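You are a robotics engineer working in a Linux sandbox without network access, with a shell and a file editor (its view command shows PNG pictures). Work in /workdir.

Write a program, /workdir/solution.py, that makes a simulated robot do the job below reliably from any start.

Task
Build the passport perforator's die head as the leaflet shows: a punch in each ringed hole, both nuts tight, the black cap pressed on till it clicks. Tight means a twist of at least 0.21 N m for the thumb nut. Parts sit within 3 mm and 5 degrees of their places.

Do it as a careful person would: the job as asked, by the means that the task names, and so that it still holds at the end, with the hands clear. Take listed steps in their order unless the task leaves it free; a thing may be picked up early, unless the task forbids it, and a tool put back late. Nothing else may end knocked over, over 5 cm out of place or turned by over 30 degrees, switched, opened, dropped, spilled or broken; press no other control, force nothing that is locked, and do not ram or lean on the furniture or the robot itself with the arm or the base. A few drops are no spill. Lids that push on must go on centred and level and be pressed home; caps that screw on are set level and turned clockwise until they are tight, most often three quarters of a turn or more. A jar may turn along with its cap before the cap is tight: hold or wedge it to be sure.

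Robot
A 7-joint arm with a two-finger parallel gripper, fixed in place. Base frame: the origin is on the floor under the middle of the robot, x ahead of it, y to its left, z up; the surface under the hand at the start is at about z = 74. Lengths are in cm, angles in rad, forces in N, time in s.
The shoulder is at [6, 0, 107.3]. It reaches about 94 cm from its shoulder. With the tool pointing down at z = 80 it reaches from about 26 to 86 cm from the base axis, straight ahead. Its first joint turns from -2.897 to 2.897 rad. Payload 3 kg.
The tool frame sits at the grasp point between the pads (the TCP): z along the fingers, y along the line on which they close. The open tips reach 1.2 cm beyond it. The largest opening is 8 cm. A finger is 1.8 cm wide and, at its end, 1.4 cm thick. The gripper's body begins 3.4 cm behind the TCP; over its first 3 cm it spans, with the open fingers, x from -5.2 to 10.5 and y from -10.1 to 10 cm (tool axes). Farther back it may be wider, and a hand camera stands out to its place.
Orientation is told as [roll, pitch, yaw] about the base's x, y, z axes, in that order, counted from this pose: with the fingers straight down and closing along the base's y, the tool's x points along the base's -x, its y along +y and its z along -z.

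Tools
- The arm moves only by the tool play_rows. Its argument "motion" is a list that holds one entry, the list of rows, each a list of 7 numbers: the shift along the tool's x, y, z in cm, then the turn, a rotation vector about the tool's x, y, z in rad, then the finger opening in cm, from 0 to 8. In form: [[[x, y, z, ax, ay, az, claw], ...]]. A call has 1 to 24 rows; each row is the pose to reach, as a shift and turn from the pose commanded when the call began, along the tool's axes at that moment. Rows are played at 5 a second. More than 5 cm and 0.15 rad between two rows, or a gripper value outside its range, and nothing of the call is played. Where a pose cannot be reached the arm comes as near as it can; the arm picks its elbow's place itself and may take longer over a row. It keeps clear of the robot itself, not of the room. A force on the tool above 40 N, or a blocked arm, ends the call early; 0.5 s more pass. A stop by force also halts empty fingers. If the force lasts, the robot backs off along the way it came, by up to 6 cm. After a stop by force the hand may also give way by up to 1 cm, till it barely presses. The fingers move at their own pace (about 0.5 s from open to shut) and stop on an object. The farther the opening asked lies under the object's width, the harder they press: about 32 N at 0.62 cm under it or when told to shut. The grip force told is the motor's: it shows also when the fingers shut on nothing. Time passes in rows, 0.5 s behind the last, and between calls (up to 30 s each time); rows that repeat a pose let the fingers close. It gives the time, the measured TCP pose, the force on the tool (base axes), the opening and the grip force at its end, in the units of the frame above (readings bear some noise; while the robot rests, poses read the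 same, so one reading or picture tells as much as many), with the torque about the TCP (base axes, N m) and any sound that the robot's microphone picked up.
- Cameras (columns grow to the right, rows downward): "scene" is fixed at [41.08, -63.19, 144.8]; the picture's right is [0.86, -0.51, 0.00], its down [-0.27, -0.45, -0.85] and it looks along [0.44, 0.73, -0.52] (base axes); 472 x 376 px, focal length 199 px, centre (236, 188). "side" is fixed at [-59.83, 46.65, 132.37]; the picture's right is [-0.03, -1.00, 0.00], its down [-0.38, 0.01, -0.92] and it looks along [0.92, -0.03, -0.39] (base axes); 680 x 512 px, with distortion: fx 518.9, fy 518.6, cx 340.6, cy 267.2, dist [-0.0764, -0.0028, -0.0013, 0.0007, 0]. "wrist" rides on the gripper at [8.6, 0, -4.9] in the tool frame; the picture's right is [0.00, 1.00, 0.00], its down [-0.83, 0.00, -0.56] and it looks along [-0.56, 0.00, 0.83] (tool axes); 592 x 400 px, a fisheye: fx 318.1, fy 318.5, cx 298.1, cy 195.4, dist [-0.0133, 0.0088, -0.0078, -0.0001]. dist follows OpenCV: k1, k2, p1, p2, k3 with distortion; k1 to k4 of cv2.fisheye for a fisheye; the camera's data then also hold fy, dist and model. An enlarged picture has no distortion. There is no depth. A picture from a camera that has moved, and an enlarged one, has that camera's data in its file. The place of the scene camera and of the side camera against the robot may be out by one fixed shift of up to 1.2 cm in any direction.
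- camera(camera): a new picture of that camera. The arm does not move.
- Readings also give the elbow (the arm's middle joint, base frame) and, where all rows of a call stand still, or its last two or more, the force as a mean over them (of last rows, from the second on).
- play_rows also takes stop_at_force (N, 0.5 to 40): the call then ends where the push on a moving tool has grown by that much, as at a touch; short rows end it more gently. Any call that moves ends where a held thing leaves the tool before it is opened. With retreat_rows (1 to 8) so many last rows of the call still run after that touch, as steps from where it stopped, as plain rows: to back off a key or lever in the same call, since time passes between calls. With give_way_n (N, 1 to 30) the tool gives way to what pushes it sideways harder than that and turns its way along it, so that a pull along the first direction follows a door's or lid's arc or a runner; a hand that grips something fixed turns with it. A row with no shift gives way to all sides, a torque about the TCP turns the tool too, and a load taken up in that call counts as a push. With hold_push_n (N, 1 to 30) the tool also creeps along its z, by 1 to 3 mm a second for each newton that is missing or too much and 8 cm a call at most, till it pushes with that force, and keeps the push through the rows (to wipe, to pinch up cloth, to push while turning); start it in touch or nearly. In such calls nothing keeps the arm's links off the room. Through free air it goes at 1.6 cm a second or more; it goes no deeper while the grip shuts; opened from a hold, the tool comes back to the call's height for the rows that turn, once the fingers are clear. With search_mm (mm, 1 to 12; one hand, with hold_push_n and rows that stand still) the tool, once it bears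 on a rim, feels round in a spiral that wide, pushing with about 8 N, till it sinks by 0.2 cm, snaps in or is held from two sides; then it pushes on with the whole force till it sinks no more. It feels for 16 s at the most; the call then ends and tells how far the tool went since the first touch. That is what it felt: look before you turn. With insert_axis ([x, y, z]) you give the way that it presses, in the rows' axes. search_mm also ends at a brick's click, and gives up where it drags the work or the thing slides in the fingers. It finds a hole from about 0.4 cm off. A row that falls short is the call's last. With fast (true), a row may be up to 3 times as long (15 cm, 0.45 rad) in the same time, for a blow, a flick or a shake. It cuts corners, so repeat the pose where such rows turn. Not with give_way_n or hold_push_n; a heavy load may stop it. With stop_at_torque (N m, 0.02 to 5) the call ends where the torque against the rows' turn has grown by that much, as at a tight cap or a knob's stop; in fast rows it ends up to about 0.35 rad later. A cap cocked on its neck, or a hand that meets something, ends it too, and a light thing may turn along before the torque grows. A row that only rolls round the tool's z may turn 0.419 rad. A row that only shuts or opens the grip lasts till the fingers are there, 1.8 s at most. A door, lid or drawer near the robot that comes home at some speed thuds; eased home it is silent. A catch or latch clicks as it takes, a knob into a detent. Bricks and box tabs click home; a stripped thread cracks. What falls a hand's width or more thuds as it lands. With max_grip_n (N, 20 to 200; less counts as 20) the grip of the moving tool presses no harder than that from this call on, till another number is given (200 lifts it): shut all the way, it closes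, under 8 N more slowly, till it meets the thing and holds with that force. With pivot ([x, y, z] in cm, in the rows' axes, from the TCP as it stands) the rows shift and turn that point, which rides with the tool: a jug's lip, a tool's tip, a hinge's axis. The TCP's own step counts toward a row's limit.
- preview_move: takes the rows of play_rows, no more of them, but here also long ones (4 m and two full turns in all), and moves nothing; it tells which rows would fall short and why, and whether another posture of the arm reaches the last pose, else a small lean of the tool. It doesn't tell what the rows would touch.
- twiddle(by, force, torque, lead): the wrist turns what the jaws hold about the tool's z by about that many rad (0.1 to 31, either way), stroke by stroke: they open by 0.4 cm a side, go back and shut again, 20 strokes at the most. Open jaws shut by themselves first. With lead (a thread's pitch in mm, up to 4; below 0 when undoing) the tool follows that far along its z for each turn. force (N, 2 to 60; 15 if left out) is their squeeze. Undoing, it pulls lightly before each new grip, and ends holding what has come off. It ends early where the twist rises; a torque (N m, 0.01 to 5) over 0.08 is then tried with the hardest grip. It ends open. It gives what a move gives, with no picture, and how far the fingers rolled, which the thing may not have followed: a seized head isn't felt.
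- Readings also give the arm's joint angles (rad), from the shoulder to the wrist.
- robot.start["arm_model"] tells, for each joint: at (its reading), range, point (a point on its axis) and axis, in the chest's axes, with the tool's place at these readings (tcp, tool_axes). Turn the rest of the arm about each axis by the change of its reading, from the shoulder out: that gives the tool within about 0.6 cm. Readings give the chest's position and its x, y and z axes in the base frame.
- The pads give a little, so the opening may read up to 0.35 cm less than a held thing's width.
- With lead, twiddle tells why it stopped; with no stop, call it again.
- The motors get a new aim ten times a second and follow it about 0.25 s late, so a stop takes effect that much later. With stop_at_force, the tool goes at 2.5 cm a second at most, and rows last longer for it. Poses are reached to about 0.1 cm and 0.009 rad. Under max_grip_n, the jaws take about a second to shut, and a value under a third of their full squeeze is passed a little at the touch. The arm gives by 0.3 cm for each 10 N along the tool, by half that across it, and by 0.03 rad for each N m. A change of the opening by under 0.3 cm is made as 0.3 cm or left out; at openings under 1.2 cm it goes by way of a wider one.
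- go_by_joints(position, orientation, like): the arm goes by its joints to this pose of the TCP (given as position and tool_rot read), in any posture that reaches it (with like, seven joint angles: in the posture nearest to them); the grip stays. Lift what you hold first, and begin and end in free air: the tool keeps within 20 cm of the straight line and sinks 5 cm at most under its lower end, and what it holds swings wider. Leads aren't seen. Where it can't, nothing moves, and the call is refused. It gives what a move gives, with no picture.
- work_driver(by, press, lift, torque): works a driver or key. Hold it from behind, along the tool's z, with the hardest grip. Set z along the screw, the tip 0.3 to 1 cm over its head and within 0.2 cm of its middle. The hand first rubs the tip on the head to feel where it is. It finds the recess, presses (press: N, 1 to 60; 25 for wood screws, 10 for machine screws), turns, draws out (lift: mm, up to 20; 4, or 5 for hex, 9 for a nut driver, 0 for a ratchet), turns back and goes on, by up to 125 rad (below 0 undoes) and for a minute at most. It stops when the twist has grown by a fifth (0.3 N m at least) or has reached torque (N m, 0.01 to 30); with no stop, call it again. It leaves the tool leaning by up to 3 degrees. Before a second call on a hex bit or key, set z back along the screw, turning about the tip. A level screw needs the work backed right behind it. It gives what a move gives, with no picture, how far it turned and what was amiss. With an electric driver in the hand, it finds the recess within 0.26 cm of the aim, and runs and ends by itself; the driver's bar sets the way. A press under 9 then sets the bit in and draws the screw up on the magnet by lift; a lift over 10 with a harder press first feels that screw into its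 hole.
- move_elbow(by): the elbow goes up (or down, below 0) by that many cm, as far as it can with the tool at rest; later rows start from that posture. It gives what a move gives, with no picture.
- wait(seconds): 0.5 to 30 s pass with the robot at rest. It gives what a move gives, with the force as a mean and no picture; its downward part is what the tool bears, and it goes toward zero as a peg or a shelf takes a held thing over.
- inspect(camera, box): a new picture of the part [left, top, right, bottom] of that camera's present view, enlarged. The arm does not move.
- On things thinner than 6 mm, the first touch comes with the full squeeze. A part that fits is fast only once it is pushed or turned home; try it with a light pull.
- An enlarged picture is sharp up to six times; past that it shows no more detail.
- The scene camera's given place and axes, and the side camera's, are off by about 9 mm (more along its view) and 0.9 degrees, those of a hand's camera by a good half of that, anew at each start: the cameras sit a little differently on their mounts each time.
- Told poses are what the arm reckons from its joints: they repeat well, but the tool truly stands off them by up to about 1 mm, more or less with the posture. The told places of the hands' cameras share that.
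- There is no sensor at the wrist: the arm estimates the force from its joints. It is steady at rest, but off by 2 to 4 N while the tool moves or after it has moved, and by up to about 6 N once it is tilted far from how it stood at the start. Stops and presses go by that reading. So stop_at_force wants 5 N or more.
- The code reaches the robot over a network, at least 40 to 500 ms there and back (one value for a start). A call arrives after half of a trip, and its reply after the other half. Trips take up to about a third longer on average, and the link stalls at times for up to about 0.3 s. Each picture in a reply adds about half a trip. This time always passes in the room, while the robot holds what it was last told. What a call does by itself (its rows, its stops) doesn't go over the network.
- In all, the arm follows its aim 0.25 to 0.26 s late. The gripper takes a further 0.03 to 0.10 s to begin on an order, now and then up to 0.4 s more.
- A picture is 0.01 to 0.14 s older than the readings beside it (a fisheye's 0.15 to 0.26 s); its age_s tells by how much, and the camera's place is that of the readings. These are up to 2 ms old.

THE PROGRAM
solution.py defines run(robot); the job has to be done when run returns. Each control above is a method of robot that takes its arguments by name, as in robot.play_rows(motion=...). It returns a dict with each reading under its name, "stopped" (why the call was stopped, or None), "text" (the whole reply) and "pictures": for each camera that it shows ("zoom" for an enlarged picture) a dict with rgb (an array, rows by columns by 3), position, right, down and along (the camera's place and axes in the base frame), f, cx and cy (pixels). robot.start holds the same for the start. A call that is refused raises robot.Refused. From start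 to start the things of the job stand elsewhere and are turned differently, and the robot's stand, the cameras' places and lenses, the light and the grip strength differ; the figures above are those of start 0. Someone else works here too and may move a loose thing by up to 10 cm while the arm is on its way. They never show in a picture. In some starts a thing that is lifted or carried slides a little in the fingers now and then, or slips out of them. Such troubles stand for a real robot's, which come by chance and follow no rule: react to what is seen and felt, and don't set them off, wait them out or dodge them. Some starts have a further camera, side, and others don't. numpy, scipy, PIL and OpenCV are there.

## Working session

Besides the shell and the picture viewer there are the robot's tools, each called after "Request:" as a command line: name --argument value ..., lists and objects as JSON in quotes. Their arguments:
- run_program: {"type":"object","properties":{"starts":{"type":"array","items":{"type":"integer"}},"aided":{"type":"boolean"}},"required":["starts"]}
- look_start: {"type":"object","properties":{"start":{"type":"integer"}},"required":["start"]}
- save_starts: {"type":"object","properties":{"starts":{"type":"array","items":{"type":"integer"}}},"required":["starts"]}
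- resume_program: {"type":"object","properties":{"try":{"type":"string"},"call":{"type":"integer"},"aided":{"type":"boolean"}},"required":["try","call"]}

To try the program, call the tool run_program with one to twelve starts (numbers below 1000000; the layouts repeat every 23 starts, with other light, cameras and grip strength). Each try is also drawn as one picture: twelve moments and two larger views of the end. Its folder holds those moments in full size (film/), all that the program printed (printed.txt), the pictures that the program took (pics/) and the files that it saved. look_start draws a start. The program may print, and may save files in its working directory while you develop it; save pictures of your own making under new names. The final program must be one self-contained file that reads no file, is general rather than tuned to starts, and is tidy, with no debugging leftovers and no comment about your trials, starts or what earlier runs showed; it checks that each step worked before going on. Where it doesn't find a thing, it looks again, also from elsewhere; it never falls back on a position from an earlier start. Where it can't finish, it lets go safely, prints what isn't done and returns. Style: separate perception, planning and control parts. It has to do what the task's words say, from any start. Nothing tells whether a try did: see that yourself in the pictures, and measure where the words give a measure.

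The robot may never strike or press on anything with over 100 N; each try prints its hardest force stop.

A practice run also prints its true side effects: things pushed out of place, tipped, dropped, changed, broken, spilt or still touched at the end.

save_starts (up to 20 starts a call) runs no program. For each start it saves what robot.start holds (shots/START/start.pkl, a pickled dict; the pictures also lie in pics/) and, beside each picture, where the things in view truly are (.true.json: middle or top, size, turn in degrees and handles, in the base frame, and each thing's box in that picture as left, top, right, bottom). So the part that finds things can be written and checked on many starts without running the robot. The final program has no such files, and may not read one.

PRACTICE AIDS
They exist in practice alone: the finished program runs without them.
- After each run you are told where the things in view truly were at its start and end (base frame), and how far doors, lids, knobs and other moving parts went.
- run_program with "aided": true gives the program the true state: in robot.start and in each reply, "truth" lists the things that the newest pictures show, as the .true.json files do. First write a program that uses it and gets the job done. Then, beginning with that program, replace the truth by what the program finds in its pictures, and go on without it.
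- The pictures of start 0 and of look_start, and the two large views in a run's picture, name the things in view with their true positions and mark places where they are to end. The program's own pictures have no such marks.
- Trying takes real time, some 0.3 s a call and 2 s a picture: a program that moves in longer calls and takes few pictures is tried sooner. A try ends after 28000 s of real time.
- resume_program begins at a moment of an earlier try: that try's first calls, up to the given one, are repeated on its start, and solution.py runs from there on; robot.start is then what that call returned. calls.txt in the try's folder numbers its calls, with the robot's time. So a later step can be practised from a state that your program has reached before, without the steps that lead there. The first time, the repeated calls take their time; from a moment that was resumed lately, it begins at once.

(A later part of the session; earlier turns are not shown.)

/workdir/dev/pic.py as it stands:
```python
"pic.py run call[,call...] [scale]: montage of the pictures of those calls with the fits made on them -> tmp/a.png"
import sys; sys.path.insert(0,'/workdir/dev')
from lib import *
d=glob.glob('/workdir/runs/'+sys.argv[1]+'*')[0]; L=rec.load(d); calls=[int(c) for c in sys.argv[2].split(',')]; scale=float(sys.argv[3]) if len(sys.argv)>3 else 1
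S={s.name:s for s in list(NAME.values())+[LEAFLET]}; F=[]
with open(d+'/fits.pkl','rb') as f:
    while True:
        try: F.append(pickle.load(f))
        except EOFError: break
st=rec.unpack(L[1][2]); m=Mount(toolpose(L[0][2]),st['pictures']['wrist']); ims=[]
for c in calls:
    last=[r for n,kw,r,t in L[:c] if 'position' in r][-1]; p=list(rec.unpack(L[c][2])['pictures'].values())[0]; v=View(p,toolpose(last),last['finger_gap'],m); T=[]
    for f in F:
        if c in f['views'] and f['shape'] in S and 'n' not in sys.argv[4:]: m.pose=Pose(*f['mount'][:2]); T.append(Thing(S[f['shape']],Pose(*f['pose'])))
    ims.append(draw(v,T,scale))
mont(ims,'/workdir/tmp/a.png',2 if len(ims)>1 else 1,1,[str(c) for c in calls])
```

```bash
cd /workdir && cat src/20_parts.py
```

```text
# =====================================================================================
# The parts and the hand: solids for planning, edges for seeing
# =====================================================================================

TABLE = 74.0


def crossing(points, rays, axis, low, high):
    """Where rays enter and leave the layer between two values of one coordinate."""
    slope = np.where(abs(rays[:, axis]) < 1e-9, 1e-9, rays[:, axis])
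    a, b = (low - points[:, axis]) / slope, (high - points[:, axis]) / slope
    return np.minimum(a, b), np.maximum(a, b)


class Box:
    """A solid with faces along the axes."""

    def __init__(self, xs, ys, zs):
        self.low, self.high = np.sort([xs, ys, zs], axis=1).T.astype(float)

    def grown(self, margin):
        return Box(*np.c_[self.low - margin, self.high + margin])

    def corners(self):
        return np.array(list(itertools.product(*zip(self.low, self.high))))

    def surface(self, spacing):
        ticks = [np.linspace(a, b, int((b - a) / spacing) + 2) for a, b in zip(self.low, self.high)]
        grid = np.stack(np.meshgrid(*ticks), -1).reshape(-1, 3)
        return grid[((grid == self.low) | (grid == self.high)).any(1)]

    def distance(self, points):
        return np.linalg.norm(np.maximum(np.maximum(self.low - points, points - self.high), 0), axis=-1)

    def blocks(self, points, rays, margin):
        layers = np.array([crossing(points, rays, k, self.low[k] - margin, self.high[k] + margin) for k in range(3)])
        return np.maximum(layers[:, 0].max(0), 0) < np.minimum(layers[:, 1].min(0), 1)

    def silhouette(self, eye):
        return []


class Cylinder:
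    """An upright solid cylinder."""

    def __init__(self, radius, bottom, top, x=0.0, y=0.0):
        self.radius, self.bottom, self.top, self.centre = radius, bottom, top, np.array([x, y])

    def grown(self, margin):
        return Cylinder(self.radius + margin, self.bottom - margin, self.top + margin, *self.centre)

    def surface(self, spacing):
        heights = np.linspace(self.bottom, self.top, int((self.top - self.bottom) / spacing) + 2)
        rings = [(self.radius, z) for z in heights]
        rings += [(r, z) for r in np.arange(0, self.radius, spacing) for z in (self.bottom, self.top)]
        return np.vstack([circle(r, z, *self.centre, count=int(9 * r / spacing) + 2)[0] for r, z in rings])

    def distance(self, points):
        outward = np.linalg.norm(points[..., :2] - self.centre, axis=-1) - self.radius
        upward = np.maximum(self.bottom - points[..., 2], points[..., 2] - self.top)
        return np.hypot(np.maximum(outward, 0), np.maximum(upward, 0))

    def blocks(self, points, rays, margin):
        enter, leave = crossing(points, rays, 2, self.bottom - margin, self.top + margin)
        off, flat = points[:, :2] - self.centre, rays[:, :2]
        a, b = (flat * flat).sum(1) + 1e-12, (off * flat).sum(1)
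        root = np.sqrt(np.maximum(b * b - a * ((off * off).sum(1) - (self.radius + margin) ** 2), 0))
        return np.maximum(np.maximum(enter, (-b - root) / a), 0) < np.minimum(np.minimum(leave, (root - b) / a), 1)

    def silhouette(self, eye):
        """The two lines in which the wall ends as seen from an eye, with fewer points if they are seen end-on."""
        off = eye[:2] - self.centre
        side = np.arccos(min(1, self.radius / (np.linalg.norm(off) + 1e-9)))
        spacing = max(0.16, 0.055 * abs(eye[2] - self.top) / (np.linalg.norm(off) + 1e-9))
        lines = []
        for angle in np.arctan2(off[1], off[0]) + np.array([-side, side]):
            x, y = self.centre + self.radius * np.array([np.cos(angle), np.sin(angle)])
            lines.append(line((x, y, self.bottom), (x, y, self.top), spacing))
        return lines


def circle(radius, z, x=0.0, y=0.0, count=None):
    """Points on a level circle, and its direction at each."""
    angles = np.linspace(0, 2 * np.pi, count or int(8 + 24 * radius), endpoint=False)
    cos, sin = np.cos(angles), np.sin(angles)
    return np.c_[x + radius * cos, y + radius * sin, z + 0 * cos], np.c_[-sin, cos, 0 * cos]


def line(start, end, spacing=0.4):
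    """Points on a line, and its direction at each."""
    start, span = np.array(start, float), np.subtract(end, start)
    count = int(np.linalg.norm(span) / spacing) + 1
    return start + span * (np.arange(count)[:, None] + 0.5) / count, np.tile(unit(span), (count, 1))


def rectangle(half_x, half_y, z, x=0.0, y=0.0):
    corners = [(x + i * half_x, y + j * half_y, z) for i, j in ((1, 1), (-1, 1), (-1, -1), (1, -1))]
    return [line(corners[k - 1], corners[k]) for k in range(4)]


def joined(curves):
    return np.vstack([points for points, _ in curves]), np.vstack([ways for _, ways in curves])


class Shape:
    """A kind of thing, with its origin in the middle of its underside.

    `top` are the edges that show from above, `edges` the further ones; `paint` tells how well
    colours suit it, as a number from 0 to 1.
    """

    def __init__(self, name, solids, top=(), edges=(), paint=None, spacing=0.4, count=1):
        self.name, self.solids, self.paint, self.count = name, solids, paint, count
        self.top, self.edges = list(top), list(top) + list(edges)
        self.cloud = np.vstack([solid.surface(spacing) for solid in solids])
        self.core = np.vstack([solid.grown(-0.14).surface(spacing) for solid in solids])
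        self.bounds = Box(*np.c_[self.cloud.min(0), self.cloud.max(0)])
        self.height = self.bounds.high[2]
        self.radius = np.linalg.norm(self.cloud[:, :2], axis=1).max()
        self.round = all(isinstance(solid, Cylinder) for solid in solids)

    def blocks(self, points, eye, margin):
        return np.any([solid.blocks(points, eye - points, margin) for solid in self.solids], axis=0)

    def outline(self, eye):
        """The edge points that show from an eye, and the edges' directions."""
        points, ways = joined(self.edges + [curve for solid in self.solids for curve in solid.silhouette(eye)])
        seen = ~self.blocks(points, eye, -0.012)
        return points[seen], ways[seen]


@dataclass(eq=False)
class Thing:
    shape: Shape
    pose: Pose

    @property
    def middle(self):
        return self.pose(UP * self.shape.height / 2)

    def cloud(self):
        return self.pose(self.shape.cloud)

    def reached(self, points, depth):
        """Whether any of the points lies that deep in the thing."""
        local = self.pose.inverse()(points)
        return any(solid.grown(-depth).distance(local).min() == 0 for solid in self.shape.solids)

    def hides(self, points, eye, margin=-0.012):
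        back = self.pose.inverse()
        return self.shape.blocks(back(points), back(eye), margin)


class Group:
    """Things that move as one, seen as one shape with the origin of the first."""

    name, paint, round = "stack", None, False

    def __init__(self, things):
        self.members = [Thing(thing.shape, things[0].pose.inverse() @ thing.pose) for thing in things]
        self.radius, self.height = things[0].shape.radius, things[0].shape.height

    def outline(self, eye):
        curves = [(member.pose, member.shape.outline(member.pose.inverse()(eye))) for member in self.members]
        points, ways = joined([(pose(points), ways @ pose.R.T) for pose, (points, ways) in curves])
        seen = ~np.any([member.hides(points, eye) for member in self.members], axis=0)
        return points[seen], ways[seen]


def ramp(value, low, high):
    return np.clip((value - low) / (high - low), 0, 1)


def painted(*colour, hue=0.3, gloss=0.0):
    """Tells how well colours match this one, give or take some hue; a glossy one varies more in brightness."""
    def match(rgb):
        ratios = np.log((rgb + 8.0) / (np.array(colour, np.float32) + 8.0))
        return ramp(np.ptp(ratios, axis=-1), 2 * hue, hue) * ramp(abs(ratios.mean(-1)) - gloss, 0.8, 0.45)
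    return match


TABLE_COLOUR = (200, 175, 135)
TABLE_PAINT = painted(*TABLE_COLOUR, hue=0.08, gloss=0.4)
POSTS = (-7.0, 7.0)
POST_TOP = 9.0
SHANK = 2.8
PLATE_LENGTH, PLATE_WIDTH = 16.6, 5.6
HOLES = [(2.1 * i, 1.8 * j) for i in range(-2, 3) for j in (-1, 0, 1)]
RINGED_HOLES = [(2.1 * i, 1.8 * j) for i in range(-2, 3) for j in (-1, 0, 1) if (i + j) % 2]


def plate(name, thickness, paint, top=(), edges=(), solids=()):
    half_x, half_y = PLATE_LENGTH / 2, PLATE_WIDTH / 2
    top = [*rectangle(half_x, half_y, thickness), *(circle(0.445, thickness, x) for x in POSTS), *top]
    body = Box((-half_x, half_x), (-half_y, half_y), (0, thickness))
    return Shape(name, [body, *solids], top, [*rectangle(half_x, half_y, 0), *edges], paint)


SHOE = Shape("die shoe",
             [Box((-8.97, 8.97), (-3.97, 3.97), (0, 1.8)), *(Cylinder(0.39, 1.8, 8.85, x) for x in POSTS)],
             rectangle(8.97, 3.97, 1.8),
             [*rectangle(8.97, 3.97, 0),
              *(circle(r, z, x) for x in POSTS for r, z in ((0.39, 1.8), (0.39, 8.85), (0.3, POST_TOP)))],
             painted(119, 113, 105))
DIE_PLATE = plate("die plate", 0.6, painted(46, 53, 70, gloss=0.25),
                  *([circle(0.325, z, *hole) for hole in HOLES] for z in (0.6, 0)))
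HOLDER = plate("punch holder", 1.0, painted(212, 156, 60),
               [circle(0.754 if hole in RINGED_HOLES else 0.325, 1.0, *hole) for hole in HOLES],
               [circle(r, 1.0, *hole) for hole in RINGED_HOLES for r in (0.325, 0.462)])
BACKING_PLATE = plate("backing plate", 0.6, painted(82, 152, 83),
                      edges=[circle(0.8, 0.6), circle(0.8, 1.55), circle(0.65, 1.7)], solids=[Cylinder(0.8, 0.6, 1.55)])
SPRING = Shape("spring", [Cylinder(1.0, 0, 2.5)], [circle(1.0, 2.5), circle(0.45, 2.5)],
               [circle(1.0, 0), circle(0.45, 0)], painted(186, 72, 58), count=2)
PUNCH = Shape("punch", [Cylinder(0.3, 0, SHANK), Cylinder(0.64, SHANK, 3.8)], [circle(0.62, 3.8)],
              [circle(0.64, SHANK)], painted(165, 156, 144, hue=0.115, gloss=0.1), count=8)
EMPTY_HOLE = Shape("empty hole", [Box((-0.3, 0.3), (-0.3, 0.3), (-0.5, -0.1))], [circle(0.325, 0), circle(0.462, 0)])
NUT = Shape("thumb nut", [Cylinder(0.8, 0, 0.5), Cylinder(1.39, 0.5, 1.5)], [circle(1.39, 1.5), circle(0.425, 1.5)],
            [circle(1.39, 0.5), circle(0.8, 0), circle(0.425, 0)], painted(150, 108, 36, gloss=0.45), count=2)
CAP = Shape("cap", [Cylinder(1.4, 0, 1.6), Cylinder(0.6, 1.6, 1.9)], [circle(1.4, 1.6)], [circle(1.4, 0)],
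            painted(73, 66, 60))

BLOCK = Shape("punch block", [Box((-7.2, 7.2), (-3.6, 3.6), (0, 2.4))],
              [*rectangle(7.2, 3.6, 2.4), *(circle(0.33, 2.4, x, y) for x in (-5.4, -1.8, 1.8, 5.4) for y in (-2, 2))],
              rectangle(7.2, 3.6, 0), painted(74, 68, 64), 0.6)
REST = Shape("plate rest",
             [*(Box((x - 0.6, x + 0.6), (-12.5, 12.5), (0, 1.4)) for x in (-6.2, 6.2)),
              *(Box((-5.6, 5.6), (y - 0.8, y + 0.8), (0, 0.6)) for y in (-10.5, 10.5))],
             [*rectangle(0.6, 12.5, 1.4, -6.2), *rectangle(0.6, 12.5, 1.4, 6.2),
              *rectangle(5.6, 0.8, 0.6, 0, -10.5), *rectangle(5.6, 0.8, 0.6, 0, 10.5)])
LEAFLET_LEAN = np.radians(30)
LEAFLET = Shape("leaflet", [Box((-21, 21), (0, 0.4), (0.5, 30.5)), Box((-21, 21), (0.4, 17), (2, 11))], [],
                [line((-21, 0, 0.5), (21, 0, 0.5), 1), *(line((x, 0, 0.5), (x, 0, 24), 0.5) for x in (-21, 21))],
                spacing=1.2)

PLATES = (DIE_PLATE, HOLDER, BACKING_PLATE)
REVERSIBLE = (SPRING, DIE_PLATE)


def alike(pose, shape, turns=36):
    """The poses in which a part looks the same as in this one."""
    sides = [pose] + [pose @ Pose(shape.height * UP, turn((np.pi, 0, 0)))] * (shape in REVERSIBLE)
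    yaws = np.linspace(0, 2 * np.pi, turns if shape.round else 2, endpoint=False)
    return [side @ Pose.level(0, 0, 0, yaw) for side in sides for yaw in yaws]


def turned_over(pose, shape):
    """The pose of a punch or nut that is the other way up, with its wide end in the same place."""
    return pose @ Pose((shape.solids[1].bottom + shape.solids[1].top) * UP, turn((np.pi, 0, 0)))


@dataclass(eq=False)
class Seat:
    """Where a part goes on its base.

    It begins to engage `entry` over that place, may drop home from `drop` over it, and is later
    screwed down by `sink`.
    """
    shape: Shape
    base: Shape
    place: tuple
    entry: float
    drop: float
    sink: float = 0.0

    def pose(self, base):
        return base.pose @ Pose(self.place)

    def holds(self, thing, base):
        """Whether the thing sits in this seat of the base."""
        def close(pose):
            x, y, z = thing.pose.p - pose.p
            askew = thing.pose.angle(pose) > (0.15 if self.shape.round else 0.02)
            return np.hypot(x, y) < 0.3 and -0.45 - self.sink < z < 0.45 and not askew

        matching = thing.shape is self.shape and base.shape is self.base
        return matching and any(map(close, alike(self.pose(base), self.shape)))


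SEATS = [Seat(DIE_PLATE, SHOE, (0, 0, 1.8), 7.2, 1.5),
         *(Seat(SPRING, SHOE, (x, 0, 2.4), 6.6, 2.4) for x in POSTS),
         Seat(HOLDER, SHOE, (0, 0, 4.9), 4.1, 0.6),
         *(Seat(PUNCH, HOLDER, (*hole, -1.8), SHANK, 1.5) for hole in RINGED_HOLES),
         Seat(BACKING_PLATE, SHOE, (0, 0, 6.9), 2.1, 0.0),
         *(Seat(NUT, SHOE, (x, 0, 8.25), 0.75, 0.0, 0.75) for x in POSTS),
         Seat(CAP, BACKING_PLATE, (0, 0, 0.7), 1.0, 0.0)]
NICHES = SEATS + [Seat(PUNCH, HOLDER, (*hole, -1.8), SHANK, 1.5) for hole in HOLES if hole not in RINGED_HOLES]

CAMERA_PLACE = np.array([8.6, 0, -4.9])
CAMERA_AHEAD = np.array([-0.5625, 0, 0.8268])
CAMERA_SLANT = 0.597


def finger_boxes(gap):
    """The fingers in the tool's frame at an opening; the tips come first."""
    steps = [(0.9, 0.0, 1.45, -0.6, 1.2), (1.0, 0.3, 2.0, -1.4, -0.6), (1.1, 0.3, 2.8, -3.4, -1.4)]
    return [Box((-half, half), (side * (gap / 2 + inner), side * (gap / 2 + outer)), (top, bottom))
            for half, inner, outer, top, bottom in steps for side in (-1, 1)]


def finger_fronts(gap):
    """The edges that the finger tips turn to the camera, in the tool's frame."""
    ends = [((0.1, 0.93), (0.85, 0.93)), ((0.92, -0.4), (0.92, 0.85)), ((1.415, -0.4), (1.415, 0.7))]
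    edges = [line(*((0.958, side * (gap / 2 + y), z) for y, z in pair), 0.12) for pair in ends for side in (-1, 1)]
    return Shape("fingers", finger_boxes(gap)[:2], edges)


HAND_BOXES = [Box((-2.1, 2.1), (-10.2, 10.2), (-7.4, -3.4)),    # The gripper's body, from the front to the back.
              Box((-3.3, 3.3), (-5.0, 5.0), (-7.4, -5.2)),
              Box((-3.3, 3.3), (-10.4, 10.4), (-10.6, -7.4)),
              Box((-5.25, -2.1), (-2.2, 2.2), (-10.6, -4.5)),   # Its plug.
              Box((8.6, 10.2), (-1.6, 1.6), (-5.7, -4.85)),     # The camera and its bracket.
              Box((7.1, 11.0), (-1.6, 1.6), (-7.3, -5.6)),
              Box((3.0, 11.5), (-2.2, 2.2), (-12.0, -7.3)),
              Box((-5.5, 5.5), (-5.5, 5.5), (-27.0, -10.6))]    # The wrist.
```

```bash
cd /workdir && cat src/45_scene.py src/40_detect.py
```

```text
def find_leaflet(spots, views):
    """The leaflet, from the spots of its print, which lie in one leaning plane; or None."""
    spots = spots[(spots[:, 2] > TABLE + 2) & (spots[:, 2] < TABLE + 27) & (np.hypot(*spots[:, :2].T) < 135)]
    setback = (spots[:, 2] - TABLE) * np.tan(LEAFLET_LEAN)
    on_face, facing = np.zeros(len(spots), bool), 0.0
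    for yaw in np.arange(0, 2 * np.pi, 0.01):
        depths = spots @ turn(yaw * UP)[:, 1] - setback
        close = abs(depths[:, None] - depths[::3]) < 0.5
        if close.size and close.sum(0).max() > on_face.sum():
            on_face, facing = close[:, close.sum(0).argmax()], yaw
    if on_face.sum() < 15:
        return None
    axes = turn(facing * UP)
    along, depths, _ = (spots[on_face] @ axes).T
    origin = axes @ (np.mean(np.percentile(along, (2, 98))), np.median(depths - setback[on_face]), TABLE)
    rough = Pose(origin, axes @ turn((-LEAFLET_LEAN, 0, 0)))
    return Thing(LEAFLET, Matcher(LEAFLET, views, axes=axes).fit(rough, (2.0, 0.3, 0, 0, 0, 0.015))[0])


RESTING_TILTS = {SPRING: [np.pi / 2], PUNCH: [np.pi / 2 - 0.12, np.pi],
                 NUT: [np.pi / 2, np.pi], CAP: [np.pi / 2, np.pi]}
PROPPED = np.array([0.25, 0.25, 0.25, 0.16, 0.16, 0.1])
TUMBLED = np.array([0.9, 0.9, 0.9, 0.1, 0.1, 0.1])
LEAST_RATING, HINT_RATING = 0.27, 0.09


def resting(shape, tilt, yaw, lean=0.0):
    """A shape's pose, tipped about its x and y, with its middle over the origin and its lowest point level with it."""
    axes = turn(yaw * UP) @ turn((tilt, lean, 0))
    x, y, _ = axes[:, 2] * shape.height / 2
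    return Pose((-x, -y, -(shape.cloud @ axes[2]).min()), axes)


def upright_postures(shape):
    """The ways a shape may stand about, each with the edges that then show from above."""
    heights = (0, 0.8, 1.4) if shape in PLATES else (0,)
    yaws = [0] if shape.round else np.arange(0, np.pi, np.pi / 45)
    return [(Pose.level(0, 0, z, yaw), shape.top) for yaw in yaws for z in heights]


def fallen_postures(shape):
    """Groups of like ways in which a shape may lie or stick in its floor, each with the edges that show from above."""
    groups = [[resting(shape, tilt, yaw) for yaw in yaws] for tilt in RESTING_TILTS.get(shape, [])
              for yaws in (np.arange(24).reshape(8, 3) * np.pi / 12 if tilt < 2 else [[0]])]
    groups += [[Pose(-SHANK * UP)]] * (shape is PUNCH)
    return [[(pose, [shape.outline(pose.inverse()(100 * UP))]) for pose in group] for group in groups]


def tumbled(shape, views, low, high):
    """Rough poses of a plate that may lie anyhow: rolled round the line along which its colour shows from all sides."""
    spots = np.random.default_rng(0).uniform((*low, TABLE), (*high, TABLE + POST_TOP + 1), (1000, 500, 3))
    maps = [np.dstack([shape.paint(view.rgb * view.mount.balance), np.ones(view.rgb.shape[:2])]).astype(np.float32)
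            * view.uncovered()[..., None] for view in views]
    found, seen = sum(sample(image, view.pixels(spots)) for image, view in zip(maps, views)).transpose(2, 0, 1)
    suit = found / (seen + 1)
    body = spots[suit > max(0.3, 0.7 * suit.max())]
    if len(body) < 10:
        return []
    body = body[np.linalg.norm(body - np.median(body, axis=0), axis=1) < 12]
    along = np.linalg.eigh(np.cov(body.T))[1][:, -1]
    middle = body.mean(0) + along * np.percentile((body - body.mean(0)) @ along, (3, 97)).mean()
    across = unit(np.cross(UP, along))
    frame = Pose(middle, np.c_[along, across, np.cross(along, across)])
    return [frame @ Pose(R=turn((roll, 0, 0))) @ Pose((0, -np.sign(roll) * aside, -0.3))
            for roll in np.linspace(-1.65, 1.65, 12) for aside in (0, 2.5)]


def usual_doubt(shape, pose):
    """How a thing of this shape may be off a rough pose in which it rests."""
    if shape in PLATES:
        return np.array([0.4, 0.4, 0.5, 0.12, 0.12, 0.05])
    if not shape.round:
        return np.array([0.3, 0.3, 0, 0, 0, 0.03])
    flat = min(abs(pose.tilt - tilt) for tilt in [0, *RESTING_TILTS[shape]]) < 1e-3
    return np.array([0.15, 0.15, 0, 0, 0, 0.1 * (abs(pose.R[2, 2]) < 0.98)]) if flat else PROPPED / 2


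def fallen_fits(matcher, rough):
    """Poses near a rough one that the views bear out, each with its support; the part may lie propped up."""
    doubt = usual_doubt(matcher.shape, rough)
    pose, support = matcher.fit(rough, doubt)
    fits = [(pose, support), matcher.best([matcher.refine(rough, doubt)])]
    if support > 0.12:
        propped, gain = matcher.fit(pose, PROPPED if matcher.shape.round else 1.8 * doubt)
        fits.append((propped, gain - 0.06))
    return fits


def odds(pose):
    """The weight of a fallen part's pose; one that shows only a punch's head suits too many pictures."""
    return 0.75 if pose.p[2] < TABLE - 1 else 1.5


def sunk(thing):
    """Whether a thing would have to reach into the table, with more than the shank of an upright punch."""
    allowed = SHANK + 0.3 if thing.shape is PUNCH and thing.pose.tilt < 0.05 else 0.3 if thing.shape.round else 0.6
    return thing.cloud()[:, 2].min() < TABLE - allowed


def overlap(thing, other):
    """Whether two things would have to share their space."""
    points = other.pose.inverse()(thing.pose(thing.shape.core))
    inside = np.any([solid.distance(points) == 0 for solid in other.shape.solids], axis=0)
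    return inside.mean() > 0.25 or np.linalg.norm(thing.middle - other.middle) < 0.9


class TableTop:
    """Where the table top is: what has its colour, and what that encloses."""

    def __init__(self, overview):
        off_hue = np.ptp(np.log((overview.colour + 8) / np.add(TABLE_COLOUR, 8)), axis=-1)
        like = (off_hue < 0.16) & (overview.colour[..., 0] > 150)
        like = cv2.morphologyEx(like.astype(np.uint8), cv2.MORPH_OPEN, np.ones((21, 21), np.uint8))
        _, areas, sizes, _ = cv2.connectedComponentsWithStats(like)
        sizes = sizes[1:, cv2.CC_STAT_AREA]
        rows, columns = np.nonzero(np.isin(areas, 1 + np.flatnonzero(sizes > 0.08 * sizes.max())))
        hull = ConvexHull(overview.origin + np.c_[columns, rows] * overview.CELL)
        spread = np.vstack([hull.points[hull.vertices], hull.points[::47]])
        self.cloud = np.c_[spread, np.full(len(spread), TABLE)]
        self.outline, self.low, self.high = hull.equations, hull.min_bound - 4, hull.max_bound + 4

    def inset(self, points):
        """How far the outermost of the points is inside the table's edge."""
        return -(points[..., :2] @ self.outline[:, :2].T + self.outline[:, 2]).max()


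class Scene:
    """The things on the table as last seen; the stack is the shoe and the parts seated on it."""

    SEARCH_ORDER = (SHOE, BLOCK, HOLDER, BACKING_PLATE, DIE_PLATE, SPRING, CAP, REST, NUT, PUNCH)

    def __init__(self):
        self.things, self.seated, self.held, self.hints, self.table = [], [], [], {}, None

    def all(self, shape):
        return [thing for thing in self.things if thing.shape is shape]

    def loose(self, shape):
        return [thing for thing in self.all(shape) if thing not in self.seated]

    def others(self, *things):
        return [thing for thing in self.things if thing not in things]

    def lacking(self, shape):
        return shape.count - sum(thing.shape is shape for thing in self.things + self.held)

    def missing(self):
        return [shape for shape in self.SEARCH_ORDER if self.lacking(shape)]

    def parts_missing(self):
        return [shape for shape in self.missing() if shape not in (BLOCK, REST)]

    def forget(self, thing):
        self.things, self.seated = self.others(thing), [part for part in self.seated if part is not thing]

    def take(self, thing):
        self.forget(thing)
        self.held = [thing]

    def put(self, thing):
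        self.things, self.held = self.things + [thing], []

    def survey(self, views, low, high):
        """Calibrates the camera on views of the whole table and finds the things in them."""
        mount, self.things = views[0].mount, []
        spots = calibrate(mount, views)
        mount.balance = mount.balance * TABLE_COLOUR / Overview(views[::3], low, high).table_colour()
        self.table = TableTop(Overview(views, low, high))
        low, high = self.table.low, self.table.high
        self.find(views, Overview(views, low, high), (SHOE, BLOCK, SPRING, CAP))
        if self.things:
            adjust(mount, views, self.things, np.array([0.3, 0.3, 0.3, 0.005, 0.005, 0.005]))
        self.things += filter(None, [find_leaflet(spots, views)])
        self.find(views, Overview(views, low, high, self.all(LEAFLET)), self.missing())
        self.find_anyhow(views, low, high)

    def accept(self, shape, rated):
        """Adds missing things in the best possible of the rated poses; a doubtful one becomes a hint."""
        for pose, rating in sorted(rated, key=lambda pair: -pair[1]):
            thing = Thing(shape, pose)
            if rating <= HINT_RATING or not self.lacking(shape):
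                return
            if sunk(thing) or any(overlap(thing, other) for other in self.things):
                continue
            if rating < LEAST_RATING:
                self.hints[shape] = thing.middle
                return
            self.things = self.things + [thing]

    def find(self, views, overview, shapes):
        """Adds the missing things of these shapes that stand upright on the table."""
        for shape in shapes:
            self.accept(shape, self.standing(shape, views, overview))

    def find_anyhow(self, views, low, high):
        """Adds the missing things, however they stand or lie."""
        self.hints = {}
        overview = self.missing() and Overview(views, low, high, self.all(LEAFLET))
        for shape in self.missing() if self.all(SHOE) else ():
            fallen = self.fallen(shape, views, low, high) if shape in self.parts_missing() else []
            self.accept(shape, self.standing(shape, views, overview) + fallen)

    def standing(self, shape, views, overview):
        """Rated poses of a shape upright on the table."""
        matcher = Matcher(shape, views, self.things)
        roughs = overview.candidates(shape, upright_postures(shape), self.lacking(shape) + 4, self.things, self.table)
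        fits = [matcher.fit(rough, usual_doubt(shape, rough)) for rough in roughs]
        return [(pose, support * ramp(matcher.paint(pose), -0.25, 0.6)) for pose, support in fits]

    def fallen(self, shape, views, low, high):
        """Rated poses of a part however it lies, from what the known things leave unaccounted for."""
        rests = [view.without(self.things, self.table) for view in views]
        matcher, novel = Matcher(shape, views, self.things), Matcher(shape, rests, self.things)
        roughs = [pose for overview in [Overview(rests, low, high), *(self.perches(rests) if shape.round else ())]
                  for postures in [upright_postures(shape), *fallen_postures(shape)]
                  for pose in overview.candidates(shape, postures, self.lacking(shape) + 2, self.things, self.table)]
        roughs = sorted(((novel.paint(pose), pose) for pose in roughs + self.niches(shape)), key=lambda pair: -pair[0])
        likely = [pose for paint, pose in roughs[:6 + 6 * self.lacking(shape)] if paint > 0.1]
        fits = [fit for pose in likely for fit in fallen_fits(matcher, pose)]
        if shape in PLATES and all(support < 0.55 for _, support in fits):
            fits += [matcher.fit(rough, TUMBLED) for rough in tumbled(shape, rests, low, high)]
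        return [(pose, support * odds(pose) * ramp(novel.paint(pose), 0.15, 0.6)) for pose, support in fits]

    def perches(self, views):
        """Overviews of the faces in sight on which a part may have landed."""
        tops = [thing for thing in self.things
                if not thing.shape.round and thing.shape is not LEAFLET and self.in_sight(thing, views, 0.2)]
        floors = [(thing, thing.pose(UP * thing.shape.solids[0].high[2])[2]) for thing in tops]
        floors += [(thing, floor + 1.0) for thing, floor in floors if thing.shape is HOLDER and thing in self.seated]
        return [Overview(views, thing.cloud().min(0)[:2] - 4, thing.cloud().max(0)[:2] + 4, floor=floor)
                for thing, floor in floors]

    def niches(self, shape):
        """The poses of a part that has fallen onto a post or into a hole of the stack."""
        return [seat.pose(base) for seat in NICHES for base in self.stack()
                if seat.shape is shape and base.shape is seat.base]

    def revise(self, views, centre, radius):
        """Checks the things round a place against new views, and looks there for those that are missing."""
        middle = np.clip(centre[:2], self.table.low, self.table.high)
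        low, high = np.maximum(middle - radius - 14, self.table.low), np.minimum(middle + radius + 14, self.table.high)
        if np.linalg.norm((self.stack()[0].pose.p - centre)[:2]) < radius + 5 and not self.track_stack(views):
            self.find_stack(views, low, high)
        self.check_top(views)
        for thing in self.near(centre, radius):
            if self.in_sight(thing, views) and not self.track(thing, views, usual_doubt(thing.shape, thing.pose) / 2):
                self.forget(thing)
        self.find_anyhow(views, low, high)

    def find_stack(self, views, low, high):
        """Looks for a stack that was moved, by its uppermost plate."""
        top = [thing for thing in self.stack() if not thing.shape.round][-1]
        others = self.others(*self.stack())
        overview = Overview(views, low, high, self.all(LEAFLET), top.pose.p[2])
        below = top.pose.inverse() @ self.stack()[0].pose
        roughs = [Pose((*pose.p[:2], top.pose.p[2]), pose.R) @ Pose.level(0, 0, 0, yaw) @ below for yaw in (0, np.pi)
                  for pose in overview.candidates(top.shape, upright_postures(top.shape), 4, others, self.table)]
        matcher = Matcher(Group(self.stack()), views, others)
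        fits = [matcher.fit(rough, usual_doubt(SHOE, rough)) for rough in roughs]
        pose, rating = max(fits, key=lambda fit: fit[1], default=(None, 0))
        if rating > LEAST_RATING:
            self.move_stack(self.stack()[0], pose)

    def near(self, centre, radius):
        """The things round a place that stand by themselves."""
        return [thing for thing in self.others(*self.stack()) if thing.shape is not LEAFLET
                and np.linalg.norm((thing.middle - centre)[:2]) < radius + thing.shape.radius / 2]

    def in_sight(self, thing, views, share=0.55):
        return any(s.share > share for s in Matcher(thing.shape, views, self.others(thing)).sightings(thing.pose))

    def still_there(self, thing, views):
        """Whether the views show a thing near its place, which is left as it is."""
        matcher = Matcher(thing.shape, views, self.others(thing))
        return matcher.fit(thing.pose, usual_doubt(thing.shape, thing.pose) / 2)[1] > 0.15

    def locate(self, thing, views, doubt):
        """Where the views show a thing; None if they don't show it near its place."""
        matcher = Matcher(thing.shape, views, self.others(thing))
        pose, rating = matcher.fit(thing.pose, doubt)
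        if thing.shape in (DIE_PLATE, HOLDER) and rating < 0.55:  # One row of holes may pass for the next.
            fits = [matcher.fit(thing.pose @ Pose((*hole, 0)), doubt) for hole in HOLES if 0 < np.hypot(*hole) < 3]
            pose, rating = max([(pose, rating), *((near, support - 0.1) for near, support in fits)], key=lambda f: f[1])
        if thing.shape is PUNCH and abs(pose.R[2, 2]) < 0.7:
            rating *= 1 + ramp(matcher.paint(pose), 0.3, 0.6)  # Its outline mirrors what it lies on, and is faint.
        return pose if rating > LEAST_RATING else None

    def track(self, thing, views, doubt):
        """Sets a thing to where the views show it; False if they don't."""
        pose = self.locate(thing, views, doubt)
        thing.pose = pose or thing.pose
        return pose is not None

    def stack(self):
        return self.all(SHOE) + self.seated

    def top(self):
        """The uppermost parts of the stack."""
        return [part for part in self.seated if part.shape is self.seated[-1].shape]

    def occupant(self, seat):
        """The part in a seat, or None; one that has fallen into it counts as seated from now on."""
        part = next((thing for thing in self.things if any(seat.holds(thing, base) for base in self.stack())), None)
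        if part and part not in self.seated:
            self.seated.append(part)
        return part

    def check_top(self, views):
        """Forgets those of the stack's uppermost parts that the views show to be gone; False if there are any."""
        def gone(part):
            if part.shape is not PUNCH:
                return self.in_sight(part, views, 0.25) and not self.still_there(part, views)
            others = self.others(part)
            _, empty = Matcher(EMPTY_HOLE, views, others).fit(part.pose.raised(SHANK), (0.04, 0.04, 0, 0, 0, 0))
            _, filled = Matcher(PUNCH, views, others).fit(part.pose, (0.04, 0.04, 0.03, 0, 0, 0))
            return empty > max(filled, 0.1) + 0.14

        lost = list(filter(gone, self.top()))
        for part in lost:
            self.forget(part)
        return not lost

    def move_stack(self, base, pose):
        """Sets one part of the stack to a pose and takes the rest along."""
        shift = pose @ base.pose.inverse()
        for thing in self.stack():
            thing.pose = (shift @ thing.pose).squared()

    def track_stack(self, views, base=None):
        """Sets the stack to where the views show it, and then more closely by one of its parts."""
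        shoe = self.stack()[0]
        level = Pose.level(*shoe.pose.p[:2], TABLE, shoe.pose.yaw)
        matcher = Matcher(Group(self.stack()), views, self.others(*self.stack()))
        pose, rating = matcher.fit(level, (0.2, 0.2, 0.07, 0.002, 0.002, 0.015))
        if rating < LEAST_RATING:
            return False
        self.move_stack(shoe, pose)
        if base:
            matcher = Matcher(base.shape, views, self.others(base))
            self.move_stack(base, matcher.refine(base.pose, (0.04, 0.04, 0.03, 0.001, 0.001, 0.003), (0.08, 0.04)))
        return True
class Overview:
    """The views laid over each other on level planes above a floor: edges at a plane's height coincide."""

    CELL = 0.2
    HEIGHTS = (0.7, 1.6, 2.45, 3.7)

    def __init__(self, views, low, high, hiding=(), floor=TABLE):
        self.origin, self.floor = np.array(low, float), floor
        self.size = tuple(int(n) for n in (np.array(high) - low) / self.CELL)
        self.edges = np.zeros((len(self.HEIGHTS), *self.size[::-1], 3), np.float32)
        self.colour = np.zeros((*self.size[::-1], 4), np.float32)
        for view in views:
            self.add(view, hiding)
        self.coverage = self.colour[..., 3]
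        self.colour = self.colour[..., :3] / (self.coverage[..., None] + 1e-3) * views[0].mount.balance
        self.edges = self.edges[..., :2] / (self.edges[..., 2:] + 0.6)

    def add(self, view, hiding):
        foot, above = view.camera.p[:2], view.camera.p[2] - self.floor
        half = 300
        cell = 1.15 * above / half
        offsets = np.stack(np.meshgrid(*[np.arange(-half, half + 1, 10) * cell] * 2), -1)
        coarse = view.pixels(np.dstack([foot + offsets, np.full(offsets.shape[:2], self.floor)]))
        grid = np.stack(np.meshgrid(*[np.arange(2 * half + 1, dtype=np.float32) / 10] * 2), -1)
        pixels = sample(coarse.astype(np.float32), grid)
        plan = sample(view.rgb, pixels, cv2.INTER_CUBIC)
        weight = cv2.erode(sample(view.uncovered(hiding), pixels, cv2.INTER_NEAREST), np.ones((9, 9), np.uint8))
        weight = weight * ramp(np.hypot(*(grid * 10 - half).T), half, 0.6 * half).astype(np.float32)
        edges = cv2.GaussianBlur(np.dstack([edge_field(plan) * weight[..., None], weight]), (0, 0), 0.7)

        def laid(image, height):
            zoom = cell * (1 - height / above) / self.CELL
            shift = (foot - self.origin) / self.CELL - zoom * half
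            return cv2.warpAffine(image, np.c_[zoom * np.eye(2), shift], self.size)

        for plane, height in zip(self.edges, self.HEIGHTS):
            plane += laid(edges, height)
        self.colour += laid(np.dstack([plan * weight[..., None], weight]), 1.2)

    def response(self, planes, curves, pose, coarseness):
        """At each cell, how well the curves' edges show, turned as in the pose and set there."""
        points, ways = joined(curves)
        points, ways = pose(points), unit((ways @ pose.R.T)[:, :2])
        levels = abs(points[:, 2:] - self.HEIGHTS).argmin(1)
        half = int(abs(points[:, :2]).max() / (self.CELL * coarseness)) + 2
        kernels = np.zeros((len(planes), 2, 2 * half + 1, 2 * half + 1), np.float32)
        cells = points[:, :2] / (self.CELL * coarseness) + half
        for corner in itertools.product((0, 1), repeat=2):
            near = np.floor(cells).astype(int) + corner
            share = (1 - abs(cells - near)).prod(1) / len(points)
            np.add.at(kernels, (levels, 0, *near.T[::-1]), share * (ways[:, 1] ** 2 - ways[:, 0] ** 2))
            np.add.at(kernels, (levels, 1, *near.T[::-1]), share * -2 * ways[:, 0] * ways[:, 1])
        return coarseness * sum(cv2.filter2D(planes[level][k], -1, kernels[level, k])
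                                for level in set(levels) for k in (0, 1))

    def spread(self, plane, shape, pose, coarseness):
        """At each cell, a plane's mean under the shape, turned as in the pose and set there."""
        outline = pose(shape.cloud)[:, :2] * 0.85 / (self.CELL * coarseness)
        half = int(abs(outline).max()) + 1
        kernel = np.zeros((2 * half + 1,) * 2, np.float32)
        cv2.fillConvexPoly(kernel, cv2.convexHull(np.rint(outline + half).astype(np.int32)), 1)
        return cv2.filter2D(plane, -1, kernel / kernel.sum())

    def candidates(self, shape, postures, count, taken, table):
        """The likeliest poses of a shape in any of the postures, over the table and away from things already found."""
        coarseness = 1 if shape.radius < 3 else 2
        unexplained = 1 - self.footprints(taken)
        planes = [[shrunk(plane[..., k] * unexplained, coarseness) for k in (0, 1)] for plane in self.edges]
        paint = shape.paint and shape.paint(shrunk(self.colour, coarseness)).astype(np.float32)
        best, choice = -1, 0
        for k, (pose, curves) in enumerate(postures):
            score = self.response(planes, curves, pose, coarseness)
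            too_thin = shape is PUNCH and pose.tilt < 0.5 and pose.p[2] > -1
            if shape.paint and not too_thin:
                score *= 0.15 + 0.85 * self.spread(paint, shape, pose, coarseness)
            choice, best = np.where(score > best, k, choice), np.maximum(score, best)
        rows, columns = np.nonzero((best == maximum_filter(best, 7)) & (best > 0.02))
        places = self.origin + (np.c_[columns, rows] * coarseness + (coarseness - 1) / 2) * self.CELL
        order = [k for k in np.argsort(-best[rows, columns]) if table.inset(places[k]) > -1.5][:count]
        return [postures[choice[rows[k], columns[k]]][0].shifted((*places[k], self.floor)) for k in order]

    def table_colour(self):
        """The colour of the table top, which is the large bright area."""
        colours = self.colour[self.coverage > 0.5]
        brightness = colours.sum(1)
        return np.median(colours[brightness > np.percentile(brightness, 70)], axis=0)

    def footprints(self, things):
        """A mask of the cells where the things rise over the floor."""
        mask = np.zeros(self.size[::-1], np.float32)
        for points in (thing.pose(solid.surface(0.6)) for thing in things for solid in thing.shape.solids):
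            if points[:, 2].max() > self.floor + 0.3:
                cells = np.rint((points[:, :2] - self.origin) / self.CELL).astype(np.int32)
                cv2.fillConvexPoly(mask, cv2.convexHull(cells), 1)
        return cv2.dilate(mask, np.ones((3, 3), np.uint8))


def shrunk(image, factor):
    return image if factor == 1 else cv2.resize(image, None, fx=1 / factor, fy=1 / factor, interpolation=cv2.INTER_AREA)
```

```bash
cd /workdir && export OMP_NUM_THREADS=1 OPENBLAS_NUM_THREADS=1 && sed -n '272,292p' runs/043_start75/calls.txt | cut -c1-100; timeout 200 python dev/pic.py 043_start75 266,276,278,281,283,285 1 n
```

```text
272 507.3 s play_rows
273 508.3 s play_rows
274 509.1 s play_rows
275 511.1 s play_rows
276 511.2 s camera
277 515.3 s play_rows
278 515.4 s camera
279 519.3 s play_rows
280 521.0 s go_by_joints
281 521.0 s camera
282 524.9 s play_rows
283 525.0 s camera
284 535.9 s play_rows
285 536.0 s camera
286 538.1 s play_rows
287 541.9 s play_rows
288 543.4 s play_rows
289 545.8 s play_rows
290 547.0 s play_rows
291 552.8 s play_rows
292 552.9 s camera
```

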